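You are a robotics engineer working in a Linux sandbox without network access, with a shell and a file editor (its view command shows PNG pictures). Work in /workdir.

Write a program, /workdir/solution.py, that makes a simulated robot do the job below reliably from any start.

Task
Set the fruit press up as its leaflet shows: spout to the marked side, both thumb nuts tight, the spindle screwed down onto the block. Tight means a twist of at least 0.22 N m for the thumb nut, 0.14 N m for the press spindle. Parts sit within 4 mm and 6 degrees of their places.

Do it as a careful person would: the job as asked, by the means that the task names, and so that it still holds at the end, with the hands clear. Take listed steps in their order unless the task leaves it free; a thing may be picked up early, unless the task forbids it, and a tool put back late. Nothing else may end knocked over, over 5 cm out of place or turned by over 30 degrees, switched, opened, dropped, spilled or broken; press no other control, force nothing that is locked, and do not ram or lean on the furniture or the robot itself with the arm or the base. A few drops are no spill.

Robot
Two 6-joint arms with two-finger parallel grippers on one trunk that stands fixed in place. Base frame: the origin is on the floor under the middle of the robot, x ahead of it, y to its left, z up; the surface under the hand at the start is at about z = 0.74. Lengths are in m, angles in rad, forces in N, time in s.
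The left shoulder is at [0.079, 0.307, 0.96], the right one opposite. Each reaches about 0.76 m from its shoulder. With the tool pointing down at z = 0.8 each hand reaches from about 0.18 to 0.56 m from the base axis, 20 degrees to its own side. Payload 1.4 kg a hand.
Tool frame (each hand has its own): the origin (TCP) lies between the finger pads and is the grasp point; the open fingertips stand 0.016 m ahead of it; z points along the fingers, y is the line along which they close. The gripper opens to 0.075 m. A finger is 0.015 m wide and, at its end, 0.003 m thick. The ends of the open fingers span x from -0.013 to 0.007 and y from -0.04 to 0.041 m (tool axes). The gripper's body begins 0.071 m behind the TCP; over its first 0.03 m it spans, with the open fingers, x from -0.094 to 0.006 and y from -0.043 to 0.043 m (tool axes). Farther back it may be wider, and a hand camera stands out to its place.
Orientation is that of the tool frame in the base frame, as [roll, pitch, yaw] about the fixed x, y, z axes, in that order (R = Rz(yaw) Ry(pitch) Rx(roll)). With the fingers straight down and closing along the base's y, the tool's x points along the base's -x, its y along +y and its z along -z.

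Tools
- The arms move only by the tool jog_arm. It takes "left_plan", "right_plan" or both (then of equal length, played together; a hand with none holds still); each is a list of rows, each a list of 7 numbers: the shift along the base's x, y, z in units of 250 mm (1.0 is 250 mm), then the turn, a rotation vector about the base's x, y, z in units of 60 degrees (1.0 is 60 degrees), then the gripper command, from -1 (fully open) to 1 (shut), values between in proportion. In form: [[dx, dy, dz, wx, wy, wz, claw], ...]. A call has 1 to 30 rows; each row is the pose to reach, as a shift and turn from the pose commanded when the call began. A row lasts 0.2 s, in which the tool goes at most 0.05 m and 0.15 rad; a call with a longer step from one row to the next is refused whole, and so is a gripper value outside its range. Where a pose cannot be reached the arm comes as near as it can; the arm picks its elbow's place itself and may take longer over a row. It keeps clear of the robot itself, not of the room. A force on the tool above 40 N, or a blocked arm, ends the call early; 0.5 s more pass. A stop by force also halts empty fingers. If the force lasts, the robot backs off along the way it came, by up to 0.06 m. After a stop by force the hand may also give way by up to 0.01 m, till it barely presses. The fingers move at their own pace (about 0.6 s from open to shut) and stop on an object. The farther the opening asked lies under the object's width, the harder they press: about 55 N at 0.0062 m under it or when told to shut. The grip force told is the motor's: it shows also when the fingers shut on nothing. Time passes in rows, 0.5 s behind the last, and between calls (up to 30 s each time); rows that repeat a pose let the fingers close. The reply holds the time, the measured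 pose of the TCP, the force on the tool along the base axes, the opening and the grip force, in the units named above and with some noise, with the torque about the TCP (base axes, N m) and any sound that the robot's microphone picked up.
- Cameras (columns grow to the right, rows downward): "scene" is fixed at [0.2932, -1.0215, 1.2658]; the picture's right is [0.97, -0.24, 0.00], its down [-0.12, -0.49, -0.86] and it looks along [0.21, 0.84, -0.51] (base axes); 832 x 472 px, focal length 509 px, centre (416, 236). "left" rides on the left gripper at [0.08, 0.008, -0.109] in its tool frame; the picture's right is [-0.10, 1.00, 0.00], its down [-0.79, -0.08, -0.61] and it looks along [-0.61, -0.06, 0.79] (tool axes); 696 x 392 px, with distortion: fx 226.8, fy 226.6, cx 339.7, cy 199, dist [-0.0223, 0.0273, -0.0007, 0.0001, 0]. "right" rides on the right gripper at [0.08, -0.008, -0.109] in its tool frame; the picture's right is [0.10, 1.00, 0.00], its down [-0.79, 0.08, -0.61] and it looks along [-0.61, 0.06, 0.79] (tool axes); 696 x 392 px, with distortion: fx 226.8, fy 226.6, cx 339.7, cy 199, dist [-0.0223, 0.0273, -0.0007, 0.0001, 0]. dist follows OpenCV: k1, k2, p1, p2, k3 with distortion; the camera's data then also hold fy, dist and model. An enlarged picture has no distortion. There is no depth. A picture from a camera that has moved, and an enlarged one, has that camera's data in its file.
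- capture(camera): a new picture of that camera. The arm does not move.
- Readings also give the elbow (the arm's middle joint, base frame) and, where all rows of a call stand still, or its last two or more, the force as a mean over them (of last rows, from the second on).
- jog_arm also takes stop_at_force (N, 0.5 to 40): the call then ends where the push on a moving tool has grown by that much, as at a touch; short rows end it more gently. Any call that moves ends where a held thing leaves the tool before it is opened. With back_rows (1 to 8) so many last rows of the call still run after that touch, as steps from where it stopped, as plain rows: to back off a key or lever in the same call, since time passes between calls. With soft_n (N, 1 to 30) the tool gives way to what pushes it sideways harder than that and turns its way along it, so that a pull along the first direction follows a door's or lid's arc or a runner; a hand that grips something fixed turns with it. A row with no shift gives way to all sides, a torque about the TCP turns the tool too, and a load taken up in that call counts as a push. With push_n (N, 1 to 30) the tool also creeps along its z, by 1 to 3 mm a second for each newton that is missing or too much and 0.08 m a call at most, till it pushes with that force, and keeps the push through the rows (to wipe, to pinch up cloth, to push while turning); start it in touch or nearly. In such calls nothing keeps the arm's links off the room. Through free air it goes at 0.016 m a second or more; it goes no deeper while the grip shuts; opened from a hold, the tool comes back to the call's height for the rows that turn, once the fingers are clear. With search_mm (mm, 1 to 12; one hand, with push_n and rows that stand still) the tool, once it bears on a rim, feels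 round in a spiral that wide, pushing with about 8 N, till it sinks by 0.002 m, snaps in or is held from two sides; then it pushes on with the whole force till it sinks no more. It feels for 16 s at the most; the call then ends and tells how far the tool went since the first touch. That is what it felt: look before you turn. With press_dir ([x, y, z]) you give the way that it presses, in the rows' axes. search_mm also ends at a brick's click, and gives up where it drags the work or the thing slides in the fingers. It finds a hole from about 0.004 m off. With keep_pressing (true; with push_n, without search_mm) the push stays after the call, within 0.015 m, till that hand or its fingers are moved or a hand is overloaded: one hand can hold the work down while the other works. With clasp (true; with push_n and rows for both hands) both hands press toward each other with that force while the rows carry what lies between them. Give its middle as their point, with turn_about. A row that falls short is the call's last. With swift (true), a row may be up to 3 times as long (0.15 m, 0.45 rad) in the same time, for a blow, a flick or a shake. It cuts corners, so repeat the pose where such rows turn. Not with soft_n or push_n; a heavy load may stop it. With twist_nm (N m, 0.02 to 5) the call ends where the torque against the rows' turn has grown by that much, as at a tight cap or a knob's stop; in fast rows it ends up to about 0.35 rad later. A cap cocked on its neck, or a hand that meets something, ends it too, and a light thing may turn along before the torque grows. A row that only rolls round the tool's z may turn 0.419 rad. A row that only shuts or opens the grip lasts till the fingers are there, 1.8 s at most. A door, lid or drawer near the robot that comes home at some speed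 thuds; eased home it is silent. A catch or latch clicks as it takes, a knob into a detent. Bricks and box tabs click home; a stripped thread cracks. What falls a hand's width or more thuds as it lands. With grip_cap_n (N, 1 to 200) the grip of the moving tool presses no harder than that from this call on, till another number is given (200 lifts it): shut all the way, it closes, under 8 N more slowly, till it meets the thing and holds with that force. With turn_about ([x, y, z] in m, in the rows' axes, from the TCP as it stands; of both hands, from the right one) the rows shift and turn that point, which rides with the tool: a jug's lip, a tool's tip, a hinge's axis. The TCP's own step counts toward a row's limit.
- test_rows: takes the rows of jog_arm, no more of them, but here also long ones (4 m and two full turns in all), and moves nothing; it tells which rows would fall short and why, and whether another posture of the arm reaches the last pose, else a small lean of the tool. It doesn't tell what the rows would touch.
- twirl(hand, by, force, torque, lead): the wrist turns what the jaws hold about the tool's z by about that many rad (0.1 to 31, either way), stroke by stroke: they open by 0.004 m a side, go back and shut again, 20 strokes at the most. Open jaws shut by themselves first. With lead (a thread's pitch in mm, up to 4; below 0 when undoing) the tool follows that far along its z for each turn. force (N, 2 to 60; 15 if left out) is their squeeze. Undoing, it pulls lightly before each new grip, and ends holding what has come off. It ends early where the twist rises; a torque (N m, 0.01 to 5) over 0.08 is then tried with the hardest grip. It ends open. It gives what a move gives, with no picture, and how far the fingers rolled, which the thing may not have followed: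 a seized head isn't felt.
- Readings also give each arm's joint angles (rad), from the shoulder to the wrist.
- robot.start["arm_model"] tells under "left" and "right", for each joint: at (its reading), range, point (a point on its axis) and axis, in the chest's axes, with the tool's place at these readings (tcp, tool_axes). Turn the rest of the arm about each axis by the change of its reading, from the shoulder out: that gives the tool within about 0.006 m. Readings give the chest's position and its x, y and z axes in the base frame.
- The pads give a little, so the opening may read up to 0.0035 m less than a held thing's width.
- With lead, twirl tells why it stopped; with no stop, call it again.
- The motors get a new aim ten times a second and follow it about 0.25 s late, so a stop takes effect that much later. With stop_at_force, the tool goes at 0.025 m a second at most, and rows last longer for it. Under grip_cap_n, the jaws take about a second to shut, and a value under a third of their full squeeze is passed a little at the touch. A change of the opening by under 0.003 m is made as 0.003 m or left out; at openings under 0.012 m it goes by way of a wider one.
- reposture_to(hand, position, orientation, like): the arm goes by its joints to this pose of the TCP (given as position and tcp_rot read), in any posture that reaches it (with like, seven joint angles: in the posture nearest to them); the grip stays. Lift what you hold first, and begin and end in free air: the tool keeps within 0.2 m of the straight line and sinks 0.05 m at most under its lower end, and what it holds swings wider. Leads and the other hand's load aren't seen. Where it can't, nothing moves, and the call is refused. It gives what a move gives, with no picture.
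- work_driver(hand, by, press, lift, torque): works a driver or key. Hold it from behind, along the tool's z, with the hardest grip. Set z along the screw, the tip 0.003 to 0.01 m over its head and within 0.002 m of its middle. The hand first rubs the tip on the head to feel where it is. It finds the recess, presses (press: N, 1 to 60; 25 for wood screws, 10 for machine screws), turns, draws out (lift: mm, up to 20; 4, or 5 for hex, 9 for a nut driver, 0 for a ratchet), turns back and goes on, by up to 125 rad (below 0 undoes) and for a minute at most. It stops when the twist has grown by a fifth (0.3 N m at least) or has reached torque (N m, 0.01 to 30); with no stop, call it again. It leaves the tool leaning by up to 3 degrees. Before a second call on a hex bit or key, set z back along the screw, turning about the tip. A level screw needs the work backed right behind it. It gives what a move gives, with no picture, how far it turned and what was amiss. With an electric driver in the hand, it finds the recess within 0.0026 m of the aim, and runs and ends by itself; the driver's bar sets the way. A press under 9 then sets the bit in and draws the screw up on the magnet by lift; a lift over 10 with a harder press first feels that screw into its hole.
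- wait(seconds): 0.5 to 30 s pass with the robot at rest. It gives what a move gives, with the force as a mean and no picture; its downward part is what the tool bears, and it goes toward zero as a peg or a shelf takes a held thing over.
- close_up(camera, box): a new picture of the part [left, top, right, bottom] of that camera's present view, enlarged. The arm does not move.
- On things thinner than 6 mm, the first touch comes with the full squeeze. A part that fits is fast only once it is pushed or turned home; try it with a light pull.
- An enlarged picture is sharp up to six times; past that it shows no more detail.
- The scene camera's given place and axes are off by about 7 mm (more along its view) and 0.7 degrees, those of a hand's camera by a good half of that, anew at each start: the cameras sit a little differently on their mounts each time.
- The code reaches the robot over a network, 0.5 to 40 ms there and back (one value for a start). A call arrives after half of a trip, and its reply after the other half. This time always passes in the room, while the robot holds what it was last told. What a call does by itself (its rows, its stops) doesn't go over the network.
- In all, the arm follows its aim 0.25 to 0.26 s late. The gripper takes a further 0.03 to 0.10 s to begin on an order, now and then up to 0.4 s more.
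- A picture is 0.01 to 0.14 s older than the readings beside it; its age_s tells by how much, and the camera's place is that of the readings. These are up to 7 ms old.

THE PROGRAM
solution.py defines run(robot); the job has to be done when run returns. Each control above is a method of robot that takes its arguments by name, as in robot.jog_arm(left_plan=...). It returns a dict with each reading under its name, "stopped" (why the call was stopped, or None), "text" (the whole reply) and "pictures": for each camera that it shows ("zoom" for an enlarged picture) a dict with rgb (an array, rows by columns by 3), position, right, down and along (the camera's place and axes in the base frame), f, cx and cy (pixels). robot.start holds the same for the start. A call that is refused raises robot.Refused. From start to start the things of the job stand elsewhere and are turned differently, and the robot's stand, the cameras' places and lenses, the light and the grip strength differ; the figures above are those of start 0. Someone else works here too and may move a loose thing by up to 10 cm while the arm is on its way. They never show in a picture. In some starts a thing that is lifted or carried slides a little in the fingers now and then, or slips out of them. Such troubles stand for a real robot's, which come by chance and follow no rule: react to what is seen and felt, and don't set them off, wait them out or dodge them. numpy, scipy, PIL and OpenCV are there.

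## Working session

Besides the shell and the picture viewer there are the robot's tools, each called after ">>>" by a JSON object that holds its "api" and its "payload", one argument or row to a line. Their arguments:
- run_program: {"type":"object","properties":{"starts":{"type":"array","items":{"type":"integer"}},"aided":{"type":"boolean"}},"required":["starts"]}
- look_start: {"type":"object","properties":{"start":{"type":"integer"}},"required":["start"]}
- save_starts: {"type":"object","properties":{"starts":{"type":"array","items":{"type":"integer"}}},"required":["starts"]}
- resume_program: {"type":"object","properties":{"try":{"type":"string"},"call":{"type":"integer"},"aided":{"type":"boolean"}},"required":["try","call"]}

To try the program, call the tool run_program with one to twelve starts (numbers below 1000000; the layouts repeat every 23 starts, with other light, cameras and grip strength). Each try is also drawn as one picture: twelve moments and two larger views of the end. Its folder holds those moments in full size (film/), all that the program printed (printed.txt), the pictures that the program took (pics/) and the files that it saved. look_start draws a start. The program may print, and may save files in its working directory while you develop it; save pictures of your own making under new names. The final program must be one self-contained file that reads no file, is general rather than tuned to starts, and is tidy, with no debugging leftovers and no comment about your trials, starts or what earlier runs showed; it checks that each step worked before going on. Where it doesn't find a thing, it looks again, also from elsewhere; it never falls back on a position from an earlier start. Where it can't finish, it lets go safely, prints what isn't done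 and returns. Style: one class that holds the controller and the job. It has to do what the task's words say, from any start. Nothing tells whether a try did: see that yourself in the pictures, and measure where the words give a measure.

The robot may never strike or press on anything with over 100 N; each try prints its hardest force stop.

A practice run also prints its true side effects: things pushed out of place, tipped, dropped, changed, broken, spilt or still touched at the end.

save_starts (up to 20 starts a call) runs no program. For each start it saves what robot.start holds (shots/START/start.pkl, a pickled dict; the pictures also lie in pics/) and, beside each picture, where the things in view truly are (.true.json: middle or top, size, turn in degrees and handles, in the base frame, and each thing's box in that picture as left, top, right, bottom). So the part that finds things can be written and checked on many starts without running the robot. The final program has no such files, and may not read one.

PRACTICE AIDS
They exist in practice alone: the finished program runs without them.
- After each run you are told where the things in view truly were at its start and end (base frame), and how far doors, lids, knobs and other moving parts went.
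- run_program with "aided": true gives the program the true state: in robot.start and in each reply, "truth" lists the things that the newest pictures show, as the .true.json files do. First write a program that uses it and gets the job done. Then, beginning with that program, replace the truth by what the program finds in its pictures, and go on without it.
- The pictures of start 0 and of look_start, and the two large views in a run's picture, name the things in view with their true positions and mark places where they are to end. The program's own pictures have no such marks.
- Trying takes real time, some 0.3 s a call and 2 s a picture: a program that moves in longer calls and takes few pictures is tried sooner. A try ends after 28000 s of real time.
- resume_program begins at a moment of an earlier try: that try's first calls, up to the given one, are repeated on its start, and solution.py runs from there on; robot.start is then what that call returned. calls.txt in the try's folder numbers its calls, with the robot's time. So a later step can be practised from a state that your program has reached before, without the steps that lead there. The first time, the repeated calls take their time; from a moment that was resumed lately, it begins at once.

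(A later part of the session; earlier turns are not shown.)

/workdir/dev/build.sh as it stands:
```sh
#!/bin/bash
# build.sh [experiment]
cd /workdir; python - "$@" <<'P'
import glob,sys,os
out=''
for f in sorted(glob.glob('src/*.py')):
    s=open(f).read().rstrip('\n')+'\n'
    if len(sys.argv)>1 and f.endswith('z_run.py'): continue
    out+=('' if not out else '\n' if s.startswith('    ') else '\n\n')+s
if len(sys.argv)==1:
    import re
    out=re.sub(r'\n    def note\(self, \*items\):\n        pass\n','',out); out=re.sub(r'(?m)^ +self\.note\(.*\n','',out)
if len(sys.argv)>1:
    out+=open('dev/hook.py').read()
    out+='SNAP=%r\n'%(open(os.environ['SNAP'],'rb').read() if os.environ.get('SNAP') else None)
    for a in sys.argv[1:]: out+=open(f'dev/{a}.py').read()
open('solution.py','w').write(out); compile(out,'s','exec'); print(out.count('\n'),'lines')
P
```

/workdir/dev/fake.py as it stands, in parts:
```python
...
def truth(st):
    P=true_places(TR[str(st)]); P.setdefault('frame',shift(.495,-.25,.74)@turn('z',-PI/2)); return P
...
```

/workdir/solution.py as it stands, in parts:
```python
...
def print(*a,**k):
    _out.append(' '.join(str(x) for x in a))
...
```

```bash
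cd /workdir; cat dev/e23.py; cat dev/devp.py | head -120; cat dev/hook.py
```

```text
def run(robot):
    p=Dev(robot)
    try:
        for c in ('left','right','scene'):
            r=p.robot.capture(camera=c)
            if c=='scene': tr=r['truth']
            for t in r['truth']:
                if t['name']=='cross beam': print('truth',c,t['centre'],t['yaw'],t['tilt'])
        allt={}
        for c in ('scene','left','right'):
            for t in p.robot.capture(camera=c)['truth']: allt[(t['name'],tuple(np.round(t['centre'],2)))]=t
        p.spy.truth=list(allt.values())
        p.places=true_places(p.spy.truth); p.bench=p.places['frame']; p.fence=(.22,-1)
        for h in SIDE: p.gape[h]=p.reading[h+'_grip_width']
        p.seeded(); p.fence=(.5,-1)
        print('places',list(p.places))
        p.places['leaflet']=p.places['frame']@shift(-.0826,.1588); ok=p.inspect('beam'); print('inspect',ok,p.places.get('beam'))
        p.install('beam'); print('DONE')
    except Exception: print(traceback.format_exc())
    finally:
        for l in _out:
            if any(k in l for k in('tow','truth','places','inspect','caught','plan','Trying','text','stopped','Trace','DONE','took','seated','hold')): _print(l[:150] if l[:5]!='Trace' else l[-400:])
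        p.withdraw(); p.done(1)
class Dev(Press):
    def __init__(s,robot):
        s.spy=Spy(robot); d=pickle.loads(SNAP) if SNAP else {}
        if d: s.spy.start={**d.get("reading",{}),**robot.start}; s.spy.start['pictures']=d['lenses']; s.spy.n=d.pop('n')
        Press.__init__(s,s.spy); s.t0=time.time(); s.__dict__.update(d)
        s.spy.extra=lambda: dict(places=dict(s.places),errors=dict(s.errors),mounts=dict(s.mounts),reading={k:v for k,v in s.reading.items() if k not in('pictures','text','arm_model')},held=dict(s.held))
    def true(s,name,near):
        c=[truepose(t) for t in s.spy.truth if NAMES.get(t['name'])==name.split()[0]]
        return min(c,key=lambda P:norm(P[:3,3]-near[:3,3])) if c else None
    def vs(s,name,pose):
        T=s.true(name,pose); F=s.true('frame',EYE)
        if F is not None: s.F=F
        if T is None or not hasattr(s,'F'): return ''
        return 'vs true '+str(mm(gap(T,s.F@inv(s.places['frame'])@pose)))
    def note(s,what,*a):
        head=f'[{s.spy.n} {s.spy.t:.0f}s] {what}'
        if what in('look','bearing','gauge','hold'):
            h,n,g,p,sc=a; s.spy.log[-1].update(tag=what,fit=(n,g,p,sc)); print(head,h,n,round(sc,2),mm(gap(g,p)),s.vs(n,p) if what in('gauge','look') else '')
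        elif what=='scan':
            h,n,pt,p,sc,sh=a; s.spy.log[-1].update(tag=what,fit=(n,p,p,sc)); print(head,h,n,round(sc,2),round(sh,2),p[:3,3],s.vs(n,p) if 'frame' in s.places and sc>.5 else '')
        elif what=='plan':
            n,b=a; T=b[2]; print(head,n,b[1],'cost',round(b[0],2),'final' if b[4] else f'stage {b[3][:2,3]}','tilt',round(np.degrees(np.arccos(np.clip(-T[2,2],-1,1)))),'heading',round(np.degrees(np.arctan2(T[1,1],T[0,1]))-90),'at',apply(inv(s.places[n])@T,PINCH)[0] if n in s.places else '')
        elif what=='miss': h=[h for h in SIDE if s.held[h]][0]; print(head,a[0],mm(a[1]),'F',s.reading[h+'_contact_force'],s.vs(a[0],s.tool(h)@s.held[h][1]))
        elif what=='seated': print(head,a[0],None if a[1] is None else (mm(gap(a[2],a[1])),s.vs(a[0],a[1]),'z',round(float(a[1][2,3]-.74),4)))
        else: print(head,*[round(float(x),4) if isinstance(x,float) else x for x in a])
    def seeded(s):
        s.places=true_places(s.spy.truth); F=s.F=s.places['frame']
        for y in np.arange(.21,.4,.01):
            Lf=F@shift(.05,y,0)
            if clearance([(SHAPES[n],p) for n,p in s.places.items()],[(SHAPES['leaflet'],Lf)],0)>.015: break
        s.places['leaflet']=Lf
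        for h in SIDE:
            s.travel(h,np.array([0,-.5,1.7,1.5,0,0])); print('fingers',s.find_fingers(h)); s.park(h)
        for h in SIDE: s.learn_arm(h)
        print('frame',mm(gap(F,s.places['frame']))); D=s.places['frame']@inv(F)
        s.places={k:v if k=='frame' else D@v for k,v in s.places.items()}
    KEEP=('places','sights','held','gape','errors','mounts','first_joints','aims','F','random')
    def snap(s,label=''):
        d={k:getattr(s,k) for k in s.KEEP if hasattr(s,k)}; d['lenses']={h:{k:(v if k!='rgb' else np.zeros(v.shape[:2]+(0,))) for k,v in p.items()} for h,p in s.lenses.items()}
        d['n']=s.spy.n; pickle.dump(d,open(f'snap{s.spy.n}.pkl','wb')); print('SNAP',s.spy.n,label); flush()
    def done(s,tail=0):
        print('real',round(time.time()-s.t0),'sim',s.spy.t,'calls',s.spy.n,'in calls',round(sum(l['real'] for l in s.spy.log))); s.spy.save(); flush(tail)


import pickle, time, traceback
np.set_printoptions(precision=4, suppress=True, linewidth=200)
NAMES={'slatted press basket':'basket','juice pan':'pan','pressing plate':'plate','packing block':'block','cross beam':'beam','thumb nut':'nut','spindle rest':'rest','press spindle':'spindle','press frame':'frame'}
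def truepose(t):
    c=np.array(t['centre'],float); Y=turn('z',np.radians(t['yaw']))
    if t['name']=='press spindle': return shift(*c)@Y@turn('x',np.radians(t['tilt']))@shift(z=-.048)
    c[2]-=t['size'][2]/2
    if t['tilt']==0: c[2]=t['foot_top_z'][0]
    return shift(*c)@Y@shift(y=.016*(t['name']=='juice pan'))
class Spy:
    def __init__(s,robot):
        s.robot=robot; s.start=robot.start; s.Refused=robot.Refused; s.log=[]; s.tag=None; s.truth=robot.start.get('truth',[]); s.n=0; s.extra=None; s.t=0
    def __getattr__(s,name):
        def f(**k):
            t=time.time(); r=getattr(s.robot,name)(**k); s.n+=1
            e={a:b for a,b in r.items() if a!='pictures'}; e['pictures']={c:{a:b for a,b in p.items() if a!='rgb'} for c,p in r.get('pictures',{}).items()}
            s.log.append(dict(n=s.n,name=name,tag=s.tag,args=k,r=e,real=time.time()-t,extra=s.extra() if s.extra and name=='close_up' else None))
            if r.get('truth'): s.truth=r['truth']
            if 'time_s' in r: s.t=r['time_s']
            if r.get('stopped'): print(f'  [{s.n}] stopped:',r['stopped'])
            for line in r.get('text','').split('\n'):
                if name not in('close_up','capture') and not line.startswith(('left_','right_','time_s','chest','truth','left joints','right joints','stops so far','stopped in')) and line.strip(): print(f'  [{s.n}] text:',line[:300])
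            return r
        return f
    def save(s): pickle.dump(s.log,open('log.pkl','wb'))
def true_places(truth):
    out={}; k=0
    for t in truth:
        n=NAMES.get(t['name'])
        if n=='nut': k+=1; n=f'nut {k}'
        if n: out[n]=truepose(t)
    return out
def mm(g): return np.round(np.r_[g[:3]*1000,np.degrees(g[3:])],1).tolist()
_print=print; _out=[]
def print(*a,**k):
    _out.append(' '.join(str(x) for x in a))
def flush(tail=0):
    open('dev.txt','w').write('\n'.join(_out)+'\n')
    for l in (_out[-tail:] if tail else []): _print(l[:200])
```

```bash
cd /workdir; cat src/m_job.py src/z_run.py
```

```text
    # The job.

    def insist(self, step, *arguments):
        """Runs a step, and again if something cuts it short."""
        for _ in range(3):
            try:
                return step(*arguments)
            except InterruptedError as mishap:
                print(f"Trying again: {mishap}")
        raise RuntimeError("the arms can't move freely")

    def withdraw(self):
        """Puts down what is held, and takes both hands clear of the press."""
        for hand in SIDE:
            for step in (self.set_aside, self.let_go, self.park):
                try:
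                    if self.held[hand] or step == self.park:
                        step(hand)
                except InterruptedError as mishap:
                    print(f"While withdrawing: {mishap}")

    def survey(self):
        """Finds the frame and then all other things, from scratch."""
        self.places, self.lost, self.sights, self.letterings = {}, {}, [], []
        self.fence = (0.25, STUD_TOP)
        self.insist(self.find_frame)
        self.insist(self.find, *list(LOOKS)[1:])
        self.fence = (0.5 if "leaflet" in self.places else 0.22, -1)

    def work(self):
        waiting = list(PARTS)
        try:
            self.survey()
            drawing = self.choose_draw()
            if drawing:
                self.draw(*drawing)
                self.survey()
            for name in PARTS:
                self.insist(self.review, waiting + ["rest"])
                self.install(name)
                waiting.remove(name)
                self.worker = None
            print("The press is set up.")
        except (RuntimeError, ValueError) as trouble:
            print(f"Giving up: {trouble}. Not done: {', '.join(waiting)}.")
        self.withdraw()
def run(robot):
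    Press(robot).work()
```

```bash
cd /workdir; cat src/i_move.py
```

```text
    # Planning the moves of parts.

    def stance_costs(self, hand, part, poses, rise):
        """What it costs to stand at each grip of a part in each pose, to back off and to rise from there."""
        tools = poses[:, None] @ part["grips"]
        stages = np.array([tools, tools @ shift(z=-RUN_UP / 2), tools @ shift(z=-RUN_UP), shift(z=rise) @ tools])
        joints = self.joints_for(hand, stages)
        free = slack(joints).min(0)
        level = abs(tools[..., 2, 1]) < part["roll"]
        costs = np.where((free > 0.03 * part["spare"]) & level, 0.15 / (abs(free) + 0.05), np.inf)
        index = np.nonzero(np.isfinite(costs))
        if len(index[0]):
            bodies = self.arm(hand, joints[(slice(None), *index)], part["gape"])[BARE_ARM]
            rooms = clearance(bodies, self.things(part["name"]), TABLE_Z - 0.003)
            room = np.minimum(rooms.min(0), rooms[2] - 0.006)
            costs[index] += np.where(room > 0.0025 * part["spare"], 0.005 / (abs(room) + 1e-9), np.inf)
            costs[index] += 0.3 * (1 + tools[index][:, 2, 2])
        return costs + part["penalties"] / 2

    def seat_costs(self, hand, part, seats):
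        """The stance costs at a seat, for grips that also leave a straight way between it and free air."""
        part = dict(part, spare=min(part["spare"], 0.7))
        costs = self.stance_costs(hand, part, seats, part["depth"] + HOVER)
        costs[:, part["penalties"] >= ROUGH] = np.inf
        index = np.nonzero(np.isfinite(costs))
        if len(index[0]):
            offsets = EXITS @ self.bench[:3, :3].T + [0, 0, part["depth"] + HOVER]
            poses = rigid(np.eye(3), offsets)[:, :, None] @ seats[index[0]]
            joints = self.joints_for(hand, poses @ part["grips"][index[1]])
            bodies = self.arm(hand, joints, part["gape"])[BARE_ARM] + [(SHAPES[part["name"]], poses)]
            rooms = np.where(slack(joints) > 0.03 * part["spare"], clearance(bodies, self.things(part["name"])), 0)
            room = np.where(rooms > MARGIN, np.minimum.accumulate(rooms, axis=1), 0).max((0, 1))
            costs[index] += np.where(room > 0.006 * part["spare"], 0.004 / (abs(room) + 1e-9), np.inf)
            costs[index] += np.clip(40 * (STIFF_ELBOW - joints[0, 0, :, 2]), 0, 2.5)
        return part["care"] * costs

    def seat_of(self, name):
        """Where a part belongs: on the frame's axes, drawn halfway to the middle of the part that it sits on."""
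        part, frame = PARTS[name], self.places["frame"]
        below = (inv(frame) @ self.places[part["on"]])[:2, 3]
        return frame @ shift(*(below if name == "spindle" else below / 2)) @ part["at"]

    def free_spots(self, name, rest, count):
        """Those of so many random spots on the table where a part could be put down to rest in this pose."""
        x, y, spin = self.random.uniform((-0.42, -0.24, -PI), (0.42, 0.12, PI), (count, 3)).T
        spots = self.bench @ shift(x, y) @ turn("z", spin) @ rest
        above = np.array([spots, shift(z=0.08) @ spots])
        return spots[clearance([(SHAPES[name], above)], self.things(name), 0).min(0) > 0.03]

    def in_hand(self, hand):
        """How the held part is handled: by the one grip that it has, with less to spare."""
        name, pose = self.held[hand]
        return dict(PARTS[name], grips=inv(pose)[None], penalties=np.zeros(1), spare=0.2)

    def choose_grip(self, name, spare):
        """The hand and tool pose to take a part with: for its seat if that is easy, else for a stop on the table."""
        part, options = PARTS[name], []
        starts, seats = self.places[name] @ part["turns"], self.seat_of(name) @ part["seatings"]
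        puts = {hand: self.seat_costs(hand, part, seats).min(0) for hand in SIDE}
        detour = DETOUR + np.clip(np.min(list(puts.values())) - 1, 0, 2 * DETOUR)
        for hand in SIDE:
            totals = self.stance_costs(hand, dict(part, spare=spare), starts, LIFT) + np.minimum(puts[hand], detour)
            first, grip = np.unravel_index(np.argmin(totals), totals.shape)
            options.append((totals[first, grip], hand, starts[first] @ part["grips"][grip]))
        cost, hand, tool = min(options, key=lambda option: option[0])
        self.note("plan", name, (cost, hand, tool, tool, True))
        return (hand, tool) if np.isfinite(cost) else None

    def choose_tow(self, spare):
        """The hand and tool pose to hook the beam with, the pull, and where that will swing the beam to."""
        part, options = dict(PARTS["beam"], spare=spare), []
        for hand, length in product(SIDE, (0.045, 0.06, 0.075, 0.09)):
            beam = max(self.places["beam"] @ EITHER_WAY, key=lambda way: (way - shoulder(hand))[:3, 3] @ way[:3, 1])
            pulls = rigid(np.eye(3), np.outer([0, -length / 2, -length], beam[:3, 1]))
            stances = self.stance_costs(hand, dict(TOWING, spare=spare), pulls @ beam, RUN_UP).max(0)
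            for x in HOOK_SPOTS:
                costs = np.where(abs(TOWING["grips"][:, 0, 3] - x) < 0.009, stances, np.inf)
                pivot, drawn = shift(0.6 * x - 0.12 * np.sign(x)), length - np.array([length / 2, 0.005, 0.015])
                swept = beam @ pivot @ turn("z", drawn / (pivot[0, 3] - x)) @ inv(pivot)
                room = clearance([(SHAPES["beam"], swept)], self.things("beam"), 0).min()
                if np.isfinite(costs.min()) and room > 0:
                    takes = [self.stance_costs(side, part, swept[-1] @ EITHER_WAY, LIFT).min() for side in SIDE]
                    far = norm((swept[-1] - shoulder(hand))[:2, 3])
                    cost = costs.min() + min(*takes, 6) + 30 * far - 200 * min(room, 0.015)
                    options.append((cost, hand, beam @ TOWING["grips"][np.argmin(costs)], pulls[-1], swept[-1]))
        self.note("tows", len(options), min((o[:2] for o in options), default=None))
        return min(options, key=lambda option: option[0])[1:] if options else None

    def choose_draw(self):
        """The hand and tool pose to draw the frame nearer with, if the beam's seat is far and there is room."""
        part, options = PARTS["beam"], []
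        puts = [self.seat_costs(hand, part, self.seat_of("beam") @ part["seatings"]) for hand in SIDE]
        if np.min(puts, (0, 1))[part["penalties"] < 0.15].min() < 2.5 * part["care"]:
            return None
        ends = self.bench @ shift(y=[0, -DRAW])
        for hand in SIDE:
            for cost, grip in zip(self.stance_costs(hand, DRAWING, ends, 0.01).max(0), DRAWING["grips"]):
                post = shift(apply(grip, PINCH)[0, 0])
                swept = ends[1] @ post @ turn("z", np.array([0, -0.5, -1]) * DRAW / (2 * post[0, 3])) @ inv(post)
                if np.isfinite(cost) and clearance([(SHAPES["frame"], swept)], self.things("frame"), 0).min() > 0.005:
                    options.append((cost, hand, ends[0] @ grip))
        self.note("draws", len(options), min((o[:2] for o in options), default=None))
        return min(options, key=lambda option: option[0])[1:] if options else None

    def choose_stop(self, hand):
        """The cost and the pose of the best stop on the table for a new grip. Half the search is near the best."""
        hold = self.in_hand(hand)
        name, part, regrips = hold["name"], PARTS[hold["name"]], []
        on_side = name == "block" and hold["grips"][0, 2, 2] > -0.3
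        spots = self.free_spots(name, RESTING[name][int(on_side)], 5000)
        for side in SIDE:
            puts = np.minimum(self.seat_costs(side, part, self.seat_of(name) @ part["seatings"]).min(0), 3 * DETOUR)
            good = np.argsort(puts)[:60]
            regrips.append((side, dict(part, grips=part["grips"][good], penalties=part["penalties"][good]), puts[good]))
        cost, stop, centre = np.inf, None, None
        for count in range(min(len(spots), 600)):
            if count > 160 and cost < DETOUR + 2:
                break
            near = count % 2 and count > 60 and stop is not None
            index = np.argmin(norm(gap(centre, spots) * [1, 1, 0, 0, 0, 0.1], axis=1)) if near else 0
            spot, spots = spots[index], np.delete(spots, index, 0)
            ways = spot @ part["turns"]
            drops = self.stance_costs(hand, hold, ways, LIFT)[:, 0] + 1
            if drops.min() + 1 < cost:
                again = min((self.stance_costs(side, some, ways, LIFT) + puts).min() for side, some, puts in regrips)
                if drops.min() + again < cost:
                    cost, stop, centre = drops.min() + again, ways[np.argmin(drops)], spot
        return cost, stop

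    def choose_end(self, hand):
        """Where the held part goes next, and whether that is its seat or a stop on the table."""
        hold = self.in_hand(hand)
        seats = self.seat_of(hold["name"]) @ (FINE_WAYS if len(hold["seatings"]) > 2 else hold["seatings"])
        costs = self.seat_costs(hand, hold, seats)[:, 0]
        options = [(costs.min(), seats[np.argmin(costs)], True)]
        if costs.min() > DETOUR + 1:
            options.append((*self.choose_stop(hand), False))
        cost, end, final = min(options, key=lambda option: option[0])
        if np.isinf(cost):
            raise InterruptedError(f"there is no place for the {hold['name']}")
        self.note("plan", hold["name"], (cost, hand, end @ hold["grips"][0], end, final))
        return end, final

    # Moving parts.

    def holder(self, name):
        return next((hand for hand, load in self.held.items() if load and load[0] == name), None)

    def close_in(self, part, hand, goal):
        """Brings open jaws round a part, following the part if it stands a little off. Gives the tool's pose."""
        name = part["name"]
        self.park(OTHER[hand])
        self.worker, self.gape[hand] = hand, part["gape"]
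        if not self.travel(hand, self.joints_for(hand, goal @ shift(z=-RUN_UP))):
            raise InterruptedError(f"no way to the {name}")
        for back in (0.025, 0):
            before = self.places[name]
            found = self.look(hand, name)
            spin = 0 if len(part["turns"]) > 2 else gap(before, self.places[name])[5]
            if not found or abs(spin) > 0.25:
                raise InterruptedError(f"the {name} is not where it was")
            goal = shift(*self.places[name][:3, 3]) @ turn("z", spin) @ shift(*-before[:3, 3]) @ goal
            self.glide(hand, goal @ shift(z=-back), 0.3)
        self.settle(hand, goal)
        return goal

    def tow(self, hand, goal, pull, end):
        """Hooks the shut fingers behind the beam and draws it nearer. It and its neighbours are to be found anew."""
        goal = self.close_in(TOWING, hand, goal)
        self.note("towing", self.tool(hand)[:3, 3])
        for step in blend(goal, pull @ goal, 7)[1:]:
            self.glide(hand, step, 0.2)
        self.note("towed", self.tool(hand)[:3, 3], self.reading[hand + "_contact_force"], end[:3, 3], np.degrees(yaw_of(end)))
        self.places["beam"] = end
        self.play(hand, self.paced(hand, self.joints(hand) - np.outer([0, 0.2], np.eye(6)[1]), 0.3))
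        self.jaws(hand, FULL_GAPE)
        self.park(hand)
        towed = [(SHAPES["beam"], end)]
        for name in ("beam", "rest", *THREADS):
            if name in self.places and clearance([(SHAPES[name], self.places[name])], towed, 0) < 0.02:
                self.lost[name] = self.places.pop(name)

    def draw(self, hand, goal):
        """Grips a post of the bare frame and draws it nearer, as far as it follows."""
        self.gape[hand] = DRAWING["gape"]
        try:
            self.park(OTHER[hand])
            if not self.travel(hand, self.joints_for(hand, goal @ shift(z=-RUN_UP))):
                raise InterruptedError("no way to the post")
            self.glide(hand, goal, 0.3)
            self.settle(hand, goal, 0.002)
            if not 0.01 < self.jaws(hand, 0, grip_cap_n=200) < 0.022:
                raise InterruptedError("the fingers missed the post")
            for pulled in np.outer(np.linspace(0, DRAW, 9)[1:], -self.bench[:3, 1]):
                self.glide(hand, shift(*pulled) @ goal, 0.2)
                self.places["frame"] = shift(*(self.tool(hand) - goal)[:2, 3]) @ self.bench
                self.note("drawn", mm(gap(goal, self.tool(hand))), self.reading[hand + "_contact_force"], self.reading[hand + "_grip_width"])
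        except InterruptedError as mishap:
            print(f"Leaving the frame where it is: {mishap}")
        self.insist(self.back_off, hand)
        self.insist(self.park, hand)

    def take(self, name):
        """Grips a part and lifts it. A beam that lies too far for that is towed nearer instead."""
        for spare in (1.6 if name == "beam" else 1.0, 0.6):
            choice = self.choose_grip(name, spare)
            if choice:
                break
            towing = name == "beam" and self.choose_tow(spare)
            if towing:
                return self.tow(*towing)
        else:
            raise RuntimeError(f"no hand can reach the {name}")
        part, hand = PARTS[name], choice[0]
        goal = self.close_in(part, *choice)
        width = self.jaws(hand, 0, grip_cap_n=200)
        self.note("took", hand, name, width)
        if not part["widths"].min() / 4 < width < part["widths"].max() + 0.008:
            raise InterruptedError(f"the fingers missed the {name}")
        self.pickup = goal, self.places.pop(name)
        gripped = squeezed(name, inv(self.tool(hand)) @ self.pickup[1])
        self.held[hand], self.aims[hand] = (name, gripped), self.read_pose(hand)
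        if not self.draw_out(hand):
            self.glide(hand, shift(z=LIFT) @ goal, 0.25)
            self.settle(hand, shift(z=LIFT) @ goal, 0.003)
        seen = self.spot_load(hand)
        if seen is not None:
            self.held[hand] = (name, inv(self.tool(hand)) @ seen)
            if (apply(self.held[hand][1] @ inv(gripped), PINCH) - PINCH)[0, 2] > 0.0045:
                self.put_back(hand)
                raise InterruptedError(f"the {name} slid toward the fingertips")

    def spot_load(self, hand):
        """Where the held part is seen to be, or None. The second look allows for its having slid and drooped."""
        name, pose = self.held[hand]
        tool, bodies = self.tool(hand), self.screens(hand, name)
        for slop, slid in ((1, 0), (2.5, 0.007)):
            guess = tool @ shift(z=slid) @ pose
            doubt = carried(slop ** 2 * spread(0.002, 0.002, 0.04, 0.04), guess[:3, 3] - apply(tool, PINCH)[0])
            picture = self.close_look(hand, name, guess)
            seen, _, score = seek(picture, SHAPES[name], guess, doubt, bodies, 0.008 * slop, int(4 * slop ** 2))
            self.note("hold", hand, name, guess, seen, score)
            if convincing(name, score):
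                return seen
        return None

    def check_hold(self, hand):
        """Looks how a part lies in the fingers. Tells whether it was made out there."""
        seen = self.spot_load(hand)
        if seen is not None:
            self.held_at(hand, seen)
        return seen is not None

    def held_at(self, hand, seen):
        """Takes over where the held part is seen to be. One that has shifted much needs a new plan."""
        name, pose = self.held[hand]
        moved = gap(self.tool(hand) @ pose, seen)
        self.held[hand] = (name, inv(self.tool(hand)) @ seen)
        if norm(moved[:3]) > 0.015 or norm(moved[3:]) > 0.3:
            raise InterruptedError(f"the {name} has shifted in the fingers")

    def tool_for(self, hand, pose):
        """The tool pose that brings the held part to a pose."""
        return pose @ inv(self.held[hand][1])

    def sunk(self, hand):
        """How deep the held part is in its seat, at each of its pegs."""
        name, pose = self.held[hand]
        part = PARTS[name]
        away = apply(self.tool(hand) @ pose, part["pegs"])[:, None] - apply(self.seat_of(name), part["pegs"])
        return np.where(norm(away[..., :2], axis=2) < 0.012, part["depth"] - away[..., 2], -np.inf).max(1)

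    def guided(self, hand):
        """Whether the held part is so far in its seat that it can't miss it any more."""
        return self.sunk(hand).min() > PARTS[self.held[hand][0]]["guided"]

    def draw_out(self, hand):
        """Lifts the held part out of its seat, if it is there. The beam is levelled first, as it jams aslant."""
        name, pose = self.held[hand]
        tool, depth = self.tool(hand), self.sunk(hand).max()
        if depth < -0.005:
            return False
        if name == "beam":
            pose = tool @ pose
            rise = POST_X * abs(pose[2, 0])
            tool = self.tool_for(hand, shift(*pose[:3, 3]) @ shift(z=rise) @ turn("z", yaw_of(pose)))
            self.glide(hand, tool, 0.15)
            depth = max(depth - 2 * rise, 0)
        self.settle(hand, shift(z=depth + HOVER) @ tool, 0.002)
        return True

    def carry(self, hand, tool):
        """Takes a laden hand to a tool pose."""
        self.draw_out(hand)
        if not self.travel(hand, self.joints_for(hand, tool)):
            raise InterruptedError(f"there is no way for the {self.held[hand][0]}")

    def let_go(self, hand):
        name, pose = self.held[hand]
        self.relax(hand)
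        tool = self.tool(hand)
        self.places[name], self.held[hand] = tool @ pose, None
        self.jaws(hand, PARTS[name]["gape"])
        self.glide(hand, tool @ shift(z=-RUN_UP), 0.3)

    def put_down(self, hand, spot):
        name = self.held[hand][0]
        self.carry(hand, self.tool_for(hand, shift(z=LIFT) @ spot))
        self.check_hold(hand)
        self.glide(hand, self.tool_for(hand, shift(z=0.01) @ spot), 0.2)
        self.glide(hand, self.tool_for(hand, shift(z=-0.003) @ spot), 0.15)
        self.let_go(hand)
        self.places[name] = spot
        if not self.look(hand, name):
            raise InterruptedError(f"the {name} is not where it was put")

    def put_back(self, hand):
        """Lets a part go where it was taken, however it hangs in the fingers by now."""
        name, (tool, place) = self.held[hand][0], self.pickup
        self.carry(hand, shift(z=LIFT) @ tool)
        self.glide(hand, shift(z=0.003) @ tool, 0.15)
        self.let_go(hand)
        self.places[name] = place

    def watchers(self, hand, name, pose, eyes, beside=()):
        """Yields the working hand, and the other one both where it last looked from and at a new side."""
        watcher = OTHER[hand]
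        yield from [hand, watcher] if eyes else [hand]
        if self.view(watcher, name, pose, [self.camera(hand)[:3, 3]] + eyes[-1:], beside, with_frame=True):
            eyes.append(self.camera(watcher)[:3, 3])
            yield watcher

    def line_up(self, hand, goal, eyes, beside):
        """Brings the held part to a pose at the frame, under the eyes of both cameras."""
        name = self.held[hand][0]
        for _ in range(4):
            first = not eyes
            seen = self.gauge(name, self.tool(hand) @ self.held[hand][1], self.watchers(hand, name, goal, eyes, beside),
                              spread(0.003, 0.003, 0.04, 0.04))
            if seen is None:
                raise InterruptedError(f"the {name} can't be made out in the hand")
            self.held_at(hand, seen)
            miss = gap(seen, goal)
            self.note("miss", name, miss)
            if norm(miss[:2]) > 0.001 or abs(miss[2]) > 0.003 or norm(miss[3:]) > 0.02:
                self.settle(hand, self.tool_for(hand, goal), 0.0005)
            if norm(miss[:2]) < 0.002 and abs(miss[2]) < 0.005 and not first:
                return

    def lower(self, hand, aims, start):
        """Lowers the held part into its seat, at one aim after the other if it catches. Tells whether it sank."""
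        def height():
            return (self.tool(hand) @ self.held[hand][1] - aims[0])[2, 3]

        def lead():
            return self.read_pose(hand)[2, 3] - self.aims[hand][2, 3]

        free, down = lead(), -0.003 if self.held[hand][0] in THREADS else 0.0012
        for attempt, aim in enumerate(aims):
            if attempt:
                start = height() + 0.003
                self.relax(hand)
                self.settle(hand, self.tool_for(hand, shift(z=start) @ aim), 0.001)
            levels = np.r_[start - 0.003, start - 0.006, np.arange(start - 0.009, 0, -0.007), -0.001, -0.003, -0.003]
            for level in levels:
                self.glide(hand, self.tool_for(hand, shift(z=max(level, -0.003)) @ aim), 0.15)
                self.note("miss", self.held[hand][0], gap(self.tool(hand) @ self.held[hand][1], aims[0]))
                pressing = lead() - free > (0.03 if self.guided(hand) else 0.01)
                if height() < down or pressing and height() > level + 0.0035:
                    break
            if height() < 0.0035 or self.guided(hand):
                return True
            self.note("caught", height(), lead() - free)
        return False

    def insert(self, hand, seat):
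        """Lines the held part up over its seat, lowers it in, lets go and checks where it sits."""
        name = self.held[hand][0]
        depth, eyes = PARTS[name]["depth"], []
        ends = self.tool_for(hand, shift(z=[depth + HOVER, 0]) @ seat)
        path = [body for joints in self.joints_for(hand, ends) for body in self.arm(hand, joints)[BARE_ARM]]
        self.carry(hand, ends[0])
        self.check_hold(hand)
        for aims in seat @ PARTS[name]["search"]:
            self.line_up(hand, shift(z=depth + 0.004) @ aims[0], eyes, path)
            if self.lower(hand, aims, depth + 0.004):
                break
            self.relax(hand)
            self.draw_out(hand)
        else:
            raise InterruptedError(f"the {name} doesn't go in")
        if name not in ("beam", "spindle"):
            self.line_up(hand, seat if name in THREADS else shift(z=0.001) @ seat, eyes, path)
        self.note("miss", name, gap(self.tool(hand) @ self.held[hand][1], seat))
        self.let_go(hand)
        hands = self.watchers(hand, name, seat, eyes)
        seen = self.gauge(name, self.places[name], hands, spread(0.003, 0.003, 0.03, 0.04))
        self.note("seated", name, seen, seat)
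        if seen is None:
            raise InterruptedError(f"the {name} is not in its seat")
        self.places[name] = seen

    def seated(self, name):
        """Whether a part was seen in its seat. A thread centres its part by itself, so there the eye may be laxer."""
        if name not in self.places:
            return False
        pose = inv(self.places["frame"] @ PARTS[name]["at"]) @ self.places[name]
        ways = len(PARTS[name]["seatings"])
        askew = abs(wrap(yaw_of(pose), 2 * PI / ways)) if ways < 3 else 0
        play = 0.008 if name in THREADS else 0.0032
        return norm(pose[:2, 3]) < play and pose[2, 3] < 0.005 and max(lean_of(pose), askew) < 0.075

    def square(self, name):
        """Takes a seated part to be level and at its seat's height, which is surer than any picture."""
        pose = self.places[name]
        self.places[name] = shift(*pose[:2, 3], self.seat_of(name)[2, 3]) @ turn("z", yaw_of(pose))

    def back_off(self, hand):
        """Opens an empty hand and draws it back from whatever it is at."""
        self.relax(hand)
        self.jaws(hand, min(max(self.gape[hand], self.reading[hand + "_grip_width"] + 0.02), FULL_GAPE))
        ways = shift(z=0.01) @ self.tool(hand) @ shift(z=-np.linspace(0.01, RUN_UP, 5))
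        ways = ways[slack(self.joints_for(hand, ways)) > 0.04]
        if len(ways):
            self.glide(hand, ways[-1], 0.3)

    def set_aside(self, hand):
        """Puts a held part on a free spot of the table, or else back."""
        hold = self.in_hand(hand)
        spots = np.vstack([self.free_spots(hold["name"], rest, 300) for rest in RESTING[hold["name"]]])
        ways = np.vstack(spots[:, None] @ hold["turns"])
        costs = self.stance_costs(hand, hold, ways, LIFT)
        self.put_down(hand, ways[np.argmin(costs)]) if np.isfinite(costs.min()) else self.put_back(hand)

    def recover(self, name, mishaps):
        """Gets the hands free after a mishap and finds the part again, unless it is well held and free to move."""
        hand = self.holder(name)
        if hand:
            self.relax(hand)
            if not self.check_hold(hand) and self.reading[hand + "_grip_width"] < 0.0015:
                return self.lose(hand)
            if not self.guided(hand):
                return self.set_aside(hand) if mishaps % 3 == 0 else None
            self.let_go(hand)
        elif self.worker:
            self.back_off(self.worker)
        seat = self.seat_of(name)
        if name in self.lost and name not in self.places and norm((self.lost[name] - seat)[:2, 3]) < 0.015:
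            self.places[name] = shift(*seat[:3, 3]) @ turn("z", yaw_of(self.lost[name]))
        if name in self.places and not self.inspect(name) and norm((self.lost[name] - seat)[:2, 3]) < 0.015:
            self.places[name] = self.lost[name]
            self.inspect(name, 0.15)

    def install(self, name):
        """Brings a part to its seat, by way of the table where the first grip doesn't suit, and tightens it."""
        mishaps = recovered = 0
        for _ in range(40):
            try:
                if recovered < mishaps:
                    recovered = mishaps
                    self.recover(name, mishaps)
                if not self.holder(name) and name not in self.places:
                    self.worker = None
                    self.find(*(each for each in LOOKS if each == name or each in self.lost))
                    if name not in self.places:
                        raise RuntimeError(f"the {name} is not to be found")
                if self.seated(name):
                    return self.screw(name) if name in THREADS else self.square(name)
                hand = self.holder(name)
                if hand:
                    end, final = self.choose_end(hand)
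                    self.insert(hand, end) if final else self.put_down(hand, end)
                else:
                    self.take(name)
            except InterruptedError as mishap:
                print(f"Trying again: {mishap}")
                mishaps += 1
                if mishaps > 12:
                    break
        raise RuntimeError(f"the {name} didn't get to its place")
```

```bash
cd /workdir; python - <<'P'
s=open('dev/e23.py').read()
s=s.replace("p.spy.truth=list(allt.values())","p.spy.truth=list(allt.values())\n        if not any(t['name']=='press frame' for t in p.spy.truth): p.spy.truth.append(dict(name='press frame',centre=[0.545,-0.1,0.833],yaw=-90.,tilt=0,size=[0,0,.186],foot_top_z=[.74,.926]))")
open('dev/e23.py','w').write(s)
P
SNAP=/tmp/snap.pkl dev/build.sh devp e23
```

```text
2162 lines
```

>>> {"api": "resume_program", "payload": {
  "try": "055_start1101",
  "call": 638,
  "aided": true
}}

```text
start 1101: the program ran to its end; ended at 636 s after 10 calls; force stops 0; side effects: none; picture: runs/059_start1101/film.png
truly, at the start (base frame, m): juice pan middle [0.533, 0.136, 0.751], turned 171.0 degrees; slatted press basket middle [0.376, -0.244, 0.782], turned 158.0 degrees; pressing plate middle [0.345, 0.303, 0.754], turned 57.0 degrees; packing block middle [0.684, 0.369, 0.756], turned -25.0 degrees; cross beam middle [0.704, -0.408, 0.751], turned -20.0 degrees; thumb nut middle [0.5, -0.399, 0.793], turned -83.0 degrees; thumb nut middle [0.506, -0.449, 0.793], turned -83.0 degrees; press spindle middle [0.349, -0.472, 0.748], turned -50.0 degrees; press frame middle [0.545, -0.1, 0.833], turned -90.0 degrees; spindle rest middle [0.507, -0.454, 0.761], turned -83.0 degrees
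truly, at the end (base frame, m): juice pan middle [0.529, -0.101, 0.777], turned -90.0 degrees; slatted press basket middle [0.545, -0.1, 0.812], turned -108.0 degrees; pressing plate middle [0.544, -0.1, 0.846], turned 24.0 degrees; packing block middle [0.544, -0.101, 0.86], turned -65.0 degrees; cross beam middle [0.712, -0.497, 0.751], turned -19.0 degrees; thumb nut middle [0.5, -0.399, 0.793], turned -83.0 degrees; thumb nut middle [0.506, -0.449, 0.793], turned -83.0 degrees; press spindle middle [0.349, -0.472, 0.748], turned -50.0 degrees; spindle rest middle [0.507, -0.454, 0.761], turned -83.0 degrees
truth left [0.712, -0.497, 0.751] -19.0 0
truth right [0.712, -0.497, 0.751] -19.0 0
truth scene [0.712, -0.497, 0.751] -19.0 0
0,0])); print('fingers',s.find_fingers(h)); s.park(h)
    ~~~~~~~~^^^^^^^^^^^^^^^^^^^^^^^^^^^^^^^^^
  File "solution.py", line 1057, in travel
    self.play(hand, np.vstack([rows, leg[-1]]))
    ~~~~~~~~~^^^^^^^^^^^^^^^^^^^^^^^^^^^^^^^^^^
  File "solution.py", line 930, in play
    raise InterruptedError(str(refusal)) from refusal
InterruptedError: -1.0026666666666668 is not a number from -1 to 1

real 8 sim 635.6 calls 647 in calls 8
```

```bash
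cd /workdir; cat src/f_hands.py
```

```text
MARGIN = 0.02
ROW_UNITS = np.repeat([0.25, PI / 3], 3)
EFFORT = np.array([0.5, 0.4, 0.35, 0.25, 0.2, 0.25])


class Press:
    """The controller of both arms and the job of setting the press up."""

    def __init__(self, robot):
        self.robot, self.reading = robot, robot.start
        self.random = np.random.default_rng(0)
        self.places, self.lost = {}, {}  # where things are, and where missing ones were last
        self.scores, self.sights, self.letterings = {}, [], []
        self.bench = shift(0.5, 0, TABLE_Z) @ turn("z", -PI / 2)  # the middle of the work area: ahead, then the frame
        self.fence = (0.25, STUD_TOP)  # how far back and how low an arm may go where things aren't known yet
        self.held, self.worker = dict.fromkeys(SIDE), None  # each hand's part with its pose in the tool's axes
        self.pickup = None  # the poses of the tool and of the part when that was taken
        self.gape = dict.fromkeys(SIDE, FULL_GAPE)
        self.errors = dict.fromkeys(SIDE, USUAL_ERRORS)
        self.lenses = {hand: robot.start["pictures"][hand] for hand in SIDE}
        self.mounts = {hand: camera_mount(hand) for hand in SIDE}
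        self.first_joints = {hand: self.joints(hand) for hand in SIDE}
        self.aims = {hand: self.read_pose(hand) for hand in SIDE}

    # Where the arms are.

    def read_pose(self, hand):
        spin = Rotation.from_euler("xyz", self.reading[hand + "_tcp_rot"])
        return rigid(spin.as_matrix(), self.reading[hand + "_position"])

    def joints(self, hand):
        return solve(hand, self.read_pose(hand))

    def tool(self, hand, joints=None):
        return true_links(hand, self.joints(hand) if joints is None else joints, self.errors[hand])[-1]

    def joints_for(self, hand, tools):
        """The joint readings at which the tool truly stands at these poses."""
        errors = self.errors[hand]
        joints = solve(hand, inv(stand(hand, errors)) @ tools)
        return joints - sagged(hand, joints - sagged(hand, joints, errors), errors)

    def mount(self, hand):
        return nudge(EYE, np.r_[0, 0, 0, self.errors[hand][18:]]) @ self.mounts[hand]

    def camera(self, hand):
        return self.tool(hand) @ self.mount(hand)

    def arm(self, hand, joints=None, gape=None, load=None):
        """The shapes and poses of upper arm, forearm, wrist, hand, both fingers, camera and what is held."""
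        frames = true_links(hand, self.joints(hand) if joints is None else joints, self.errors[hand])
        gape = self.reading[hand + "_grip_width"] if gape is None else gape
        load = load or self.held[hand]
        bodies = [(form, frames[index]) for index, form in ARM_SHAPES.items()]
        bodies += jaw_bodies(frames[-1], gape) + [(CAMERA_SHAPE, frames[-1] @ self.mounts[hand])]
        return bodies + ([(SHAPES[load[0]], frames[-1] @ load[1])] if load else [])

    def things(self, *without):
        bodies = [(SHAPES[name], pose) for name, pose in self.places.items() if name not in without]
        return bodies + [(TRUNK, EYE)]

    def obstacles(self, hand, *without):
        """What a moving arm keeps clear of: things, the other arm, and the fence around and over the bench."""
        back, top = self.fence
        walls = [shift(y=back), *turn("z", np.array([-PI, PI]) / 2) @ shift(y=0.75), shift(z=top) @ turn("x", -PI / 2)]
        return self.things(*without) + self.arm(OTHER[hand]) + [(WALL, self.bench @ wall) for wall in walls]

    # Moving.

    def lose(self, hand):
        if self.held[hand]:
            name, pose = self.held[hand]
            self.lost[name], self.held[hand] = self.tool(hand) @ pose, None

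    def play(self, hand, path, gapes=None, **options):
        """Sends an arm through joint angles, one row each. Tells whether a rising twist ended the move."""
        poses = links(hand, path)[-1]
        gapes = np.broadcast_to(self.gape[hand] if gapes is None else gapes, len(poses))
        for first in range(0, len(poses), 29):
            part = slice(first, first + 29)
            before = self.read_pose(hand)
            rows = np.c_[gap(before, poses[part]) / ROW_UNITS, 1 - 2 * gapes[part] / FULL_GAPE]
            if norm(rows[0, :3]) > 0.19 or norm(rows[0, 3:6]) > 0.135:
                rows = np.vstack([np.r_[rows[0, :6] / 2, rows[0, 6]], rows])
            self.gape[hand] = gapes[part][-1]
            try:
                self.reading = self.robot.jog_arm(**{hand + "_plan": rows.tolist()}, **options)
            except self.robot.Refused as refusal:
                raise InterruptedError(str(refusal)) from refusal
            reached = self.read_pose(hand) if "out of reach" in self.reading["text"] else poses[part][-1]
            self.aims[hand] = nudge(self.aims[hand], gap(before, reached))
            if self.reading["stopped"]:
                self.aims[hand] = self.read_pose(hand)
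                if "torque grew" in self.reading["stopped"]:
                    return True
                if "left the tool" in self.reading["stopped"]:
                    self.lose(hand)
                raise InterruptedError(self.reading["stopped"])
            for side, load in self.held.items():
                if load and self.reading[side + "_grip_width"] < PARTS[load[0]]["widths"].min() / 4:
                    self.lose(side)
                    raise InterruptedError(f"the {load[0]} is not in the fingers")
            if hand == self.worker and "the other arm" in self.reading["text"]:
                self.park(OTHER[hand])
        return False

    def paced(self, hand, corners, pace, obstacles=None):
        """Rows along a path of joint angles, easing in and out, and slower where obstacles are near."""
        fine = np.vstack([np.linspace(a, b, 30) for a, b in zip(corners, corners[1:])])
        tools = links(hand, fine)[-1]
        steps = gap(tools[:-1], tools[1:])
        rows = np.max([norm(steps[:, :3], axis=1) / 0.04, norm(steps[:, 3:], axis=1) / 0.125,
                       abs(np.diff(fine, axis=0)).max(1) / 0.2], 0)
        if obstacles:
            rows /= np.clip(clearance(self.arm(hand, fine[1:]), obstacles) / 0.04, 0.3, 1)
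        rows = np.r_[0, np.cumsum(rows + 1e-9)] / pace
        count = np.arange(1, int(rows[-1]) + 4)
        marks = np.cumsum(np.minimum(np.minimum(count, count[::-1]), 2.5))
        return np.stack([np.interp(marks / marks[-1] * rows[-1], rows, column) for column in fine.T], -1)

    def glide(self, hand, goal, pace=0.4, **options):
        """Moves the tool in a straight line."""
        corners = self.joints_for(hand, blend(self.tool(hand), goal, 8))
        return self.play(hand, self.paced(hand, corners, pace), **options)

    def settle(self, hand, goal, tolerance=0.0006):
        """Takes up what friction has left between the tool and its goal, asking for less as the tries go on."""
        lead = np.zeros(3)
        for limit in np.maximum(tolerance, [0, 0, 0, 0.0008, 0.0011, 0.0014, 0.0018, 0.0022]):
            miss = gap(self.tool(hand), goal)
            if norm(miss[:3]) < limit and norm(miss[3:]) < 15 * limit:
                return
            lead += miss[:3]
            self.note("lead", hand, bool(self.held[hand]), norm(lead))
            if norm(lead) > (0.08 if self.held[hand] else 0.03):
                raise InterruptedError(f"something holds the {hand} hand up")
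            if norm(miss[:3]) > 0.004 or norm(miss[3:]) > 0.04:
                self.glide(hand, goal, 0.2)
            else:
                self.play(hand, self.joints_for(hand, goal)[None])

    def relax(self, hand):
        """Takes back the lead that the command has gained on the tool, under a load or against a stop."""
        now = self.read_pose(hand)
        lead = gap(self.aims[hand], now)
        size = max(norm(lead[:3]) / 0.02, norm(lead[3:]) / 0.1)
        if size > 0.15:
            self.play(hand, solve(hand, nudge(now, np.linspace(0.25, 1, 4)[:, None] * lead / max(size, 1))))

    def jaws(self, hand, gape, **options):
        self.play(hand, np.tile(self.joints(hand), (2, 1)), gape, **options)
        return self.reading[hand + "_grip_width"]

    def waypoints(self, hand, ends):
        """Poses to pass through on a way: above and short of its ends, and scattered about."""
        axis = shift(*shoulder(hand)[:2, 3])
        tools = []
        for end in inv(axis) @ self.tool(hand, ends):
            tools.append(rigid(np.eye(3), EXITS[:, 1:].reshape(-1, 3) @ self.bench[:3, :3].T) @ end)
            bearing, out = np.arctan2(end[1, 3], end[0, 3]), np.hypot(end[0, 3], end[1, 3])
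            level = turn("z", -bearing) @ end
            back, up = (grid.ravel() for grid in np.meshgrid([0, 0.04, 0.09, 0.15], [0.02, 0.05, 0.09, 0.14, 0.2]))
            tools.append(turn("z", bearing) @ shift(x=-back, z=up) @ level)
            swing, reach, height, twist = self.random.uniform((-1, 0.2, 0.82, -1.4), (1, 0.55, 1.08, 1.4), (200, 4)).T
            twisted = rigid((turn("z", twist) @ level)[:, :3, :3], np.tile(level[:3, 3], (200, 1)))
            tools.append(turn("z", bearing + swing) @ shift(x=reach - out, z=height - end[2, 3]) @ twisted)
        joints = self.joints_for(hand, axis @ np.vstack(tools))
        return joints[slack(joints) > 0.08]

    def route(self, hand, goal, margin, widening):
        """Joint angles to pass through to a goal, or None. The room kept widens from that at its ends to the margin."""
        obstacles = self.obstacles(hand)
        gape = max(self.gape[hand], self.reading[hand + "_grip_width"])
        ends = np.array([self.joints(hand), goal])
        rooms = clearance(self.arm(hand, ends, gape), obstacles)
        tips = self.tool(hand, ends)[:, :3, 3]

        def fits(joints):
            bodies = self.arm(hand, joints, gape)
            away = norm(bodies[GRIPPER][0][1][:, None, :3, 3] - tips, axis=2)
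            need = np.minimum(np.minimum(0.8 * rooms, rooms) - 0.002 + widening * away, margin).min(1)
            clear = clearance(bodies, obstacles) >= need
            if not self.held[hand]:
                return clear
            upright = self.held[hand][0] == "spindle" or bodies[-1][1][:, 2, 2] > upright_limit
            return clear & upright & (clearance(bodies[LOAD], [(STANDS, EYE)], 0) > margin)

        def passable(a, b):
            return fits(np.linspace(a, b, int(norm((b - a) * EFFORT) / 0.011) + 3)).all()

        upright_limit = self.arm(hand, ends)[-1][1][:, 2, 2].min() - 0.07
        if passable(*ends):
            return ends
        nodes = self.waypoints(hand, ends)
        nodes = np.vstack([ends, nodes[fits(nodes)]])
        lengths = norm((nodes[:, None] - nodes) * EFFORT, axis=2) + 0.002
        near = lengths <= np.sort(lengths, axis=1)[:, [min(14, len(nodes) - 1)]]
        path = lazy_path(lengths * (near | near.T), lambda a, b: passable(nodes[a], nodes[b]))
        if path is None:
            return None
        corners = [0]
        while corners[-1] != 1:
            later = path[path.index(corners[-1]) + 1:]
            corners.append(next((b for b in later[:0:-1] if passable(nodes[corners[-1]], nodes[b])), later[0]))
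        return nodes[corners]

    def travel(self, hand, goal, margin=MARGIN):
        """Takes an arm to joint angles. Tells whether it got there."""
        routes = (self.route(hand, goal, margin, widening) for widening in (0.15, 0.05, 0.02, 0.005))
        corners = next((route for route in routes if route is not None), None)
        if corners is None:
            return False
        legs = zip(corners, corners[1:]) if self.held[hand] else [corners]
        for leg in legs:
            rows = self.paced(hand, leg, 0.75 if self.held[hand] else 1.0, self.things())
            self.play(hand, np.vstack([rows, leg[-1]]))
            if self.held[hand]:
                self.settle(hand, self.tool(hand, leg[-1]), 0.003)
        return True

    def park(self, hand):
        goal = np.array([0.15 * SIDE[hand], -0.55, 2.05, 1.35, 0, 0])
        return abs(self.joints(hand) - goal).max() < 0.1 or self.travel(hand, goal)
```

```bash
cd /workdir; sed -i "s/p.gape\[h\]=p.reading\[h+'_grip_width'\]/p.gape[h]=min(p.reading[h+'_grip_width'],FULL_GAPE)/" dev/e23.py; grep -n "gape" dev/e23.py; grep -n "self.gape\[" src/*.py; SNAP=/tmp/snap.pkl dev/build.sh devp e23
```

```text
15:        for h in SIDE: p.gape[h]=min(p.reading[h+'_grip_width'],FULL_GAPE)
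src/f_hands.py:78:        gapes = np.broadcast_to(self.gape[hand] if gapes is None else gapes, len(poses))
src/f_hands.py:85:            self.gape[hand] = gapes[part][-1]
src/f_hands.py:173:        gape = max(self.gape[hand], self.reading[hand + "_grip_width"])
src/i_move.py:153:        self.worker, self.gape[hand] = hand, part["gape"]
src/i_move.py:185:        self.gape[hand] = DRAWING["gape"]
src/i_move.py:421:        self.jaws(hand, min(max(self.gape[hand], self.reading[hand + "_grip_width"] + 0.02), FULL_GAPE))
src/k_screw.py:68:        self.worker, self.gape[hand] = hand, thread["gape"]
2162 lines
```

>>> {"api": "resume_program", "payload": {
  "try": "055_start1101",
  "call": 638,
  "aided": true
}}

```text
start 1101: the program ran to its end; ended at 874 s after 175 calls; force stops 0; side effects: none; picture: runs/060_start1101/film.png
truly, at the start (base frame, m): juice pan middle [0.533, 0.136, 0.751], turned 171.0 degrees; slatted press basket middle [0.376, -0.244, 0.782], turned 158.0 degrees; pressing plate middle [0.345, 0.303, 0.754], turned 57.0 degrees; packing block middle [0.684, 0.369, 0.756], turned -25.0 degrees; cross beam middle [0.704, -0.408, 0.751], turned -20.0 degrees; thumb nut middle [0.5, -0.399, 0.793], turned -83.0 degrees; thumb nut middle [0.506, -0.449, 0.793], turned -83.0 degrees; press spindle middle [0.349, -0.472, 0.748], turned -50.0 degrees; press frame middle [0.545, -0.1, 0.833], turned -90.0 degrees; spindle rest middle [0.507, -0.454, 0.761], turned -83.0 degrees
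truly, at the end (base frame, m): juice pan middle [0.529, -0.101, 0.777], turned -90.0 degrees; slatted press basket middle [0.545, -0.1, 0.812], turned -108.0 degrees; pressing plate middle [0.544, -0.1, 0.846], turned 24.0 degrees; packing block middle [0.544, -0.101, 0.86], turned -65.0 degrees; cross beam middle [0.544, -0.101, 0.907], turned 90.0 degrees; thumb nut middle [0.5, -0.399, 0.793], turned -83.0 degrees; thumb nut middle [0.506, -0.449, 0.793], turned -83.0 degrees; press spindle middle [0.349, -0.472, 0.748], turned -50.0 degrees; spindle rest middle [0.507, -0.454, 0.761], turned -83.0 degrees
truth left [0.712, -0.497, 0.751] -19.0 0
truth right [0.712, -0.497, 0.751] -19.0 0
truth scene [0.712, -0.497, 0.751] -19.0 0
places ['pan', 'basket', 'plate', 'block', 'beam', 'nut 1', 'nut 2', 'spindle', 'rest', 'frame', 'leaflet']
inspect True [[ 0.9431  0.3326 -0.0029  0.7093]
 [-0.3326  0.9431 -0.0012 -0.4926]
 [ 0.0023  0.0021  1.      0.7401]
 [ 0.      0.      0.      1.   
[682 706s] plan beam left cost inf final tilt 30 heading -19 at [-0.06   0.     0.012]
[682 706s] tows 0 None
[682 706s] plan beam left cost inf final tilt 30 heading -19 at [-0.06   0.     0.012]
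[682 706s] tows 3 (np.float64(26.49144368293832), 'right')
[694 722s] towing [ 0.6788 -0.4397  0.7574]
[700 730s] towed [ 0.6663 -0.4842  0.7629] [-1.2, 1.9, 0.8] [ 0.7045 -0.5131  0.7401] -6.7873
[708 746s] plan beam left cost inf final tilt 30 heading -185 at [-0.06  -0.     0.012]
[708 746s] tows 4 (np.float64(21.576421116378423), 'right')
[719 761s] towing [ 0.6601 -0.5465  0.7587]
[725 770s] towed [ 0.6644 -0.456   0.751 ] [-2.6, -1.3, 2.6] [ 0.7259 -0.4662  0.7402] 143.293
[733 785s] plan beam right cost 6.25 final tilt 50 heading -36 at [-0.03   0.     0.012]
[745 798s] took right beam 0.0357
[750 804s] hold right beam 0.75 [-0.4, 0.2, 0.7, 0.0, -0.4, -0.3] 
[750 804s] plan beam right cost 3.92 final tilt 49 heading -270 at 
[757 820s] hold right beam 0.76 [-0.1, 0.2, 1.0, 0.6, -0.1, 0.0] 
[811 865s] seated beam ([-1.0, -0.6, 1.3, 0.0, -0.1, 0.2], 'vs true [-0.0, 0.4, 1.3, 0.0, -0.1, 0.2]', 'z', 0.1573)
DONE
real 334 sim 873.6 calls 813 in calls 312
```

```bash
cd /workdir; dev/build.sh; awk 'length>120' solution.py | wc -l; grep -n "note(" solution.py; cp solution.py /tmp/solution_061.py; rm -rf /tmp/src_bak18; cp -r src /tmp/src_bak18; python -c "
import ast;ast.parse(open('solution.py').read())"; python -m pyflakes solution.py 2>&1 | head; python -c "print([(s,s%23) for s in range(1110,1150)])"
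```

```text
2028 lines
0
python3.13: No module named pyflakes
[(1110, 6), (1111, 7), (1112, 8), (1113, 9), (1114, 10), (1115, 11), (1116, 12), (1117, 13), (1118, 14), (1119, 15), (1120, 16), (1121, 17), (1122, 18), (1123, 19), (1124, 20), (1125, 21), (1126, 22), (1127, 0), (1128, 1), (1129, 2), (1130, 3), (1131, 4), (1132, 5), (1133, 6), (1134, 7), (1135, 8), (1136, 9), (1137, 10), (1138, 11), (1139, 12), (1140, 13), (1141, 14), (1142, 15), (1143, 16), (1144, 17), (1145, 18), (1146, 19), (1147, 20), (1148, 21), (1149, 22)]
```

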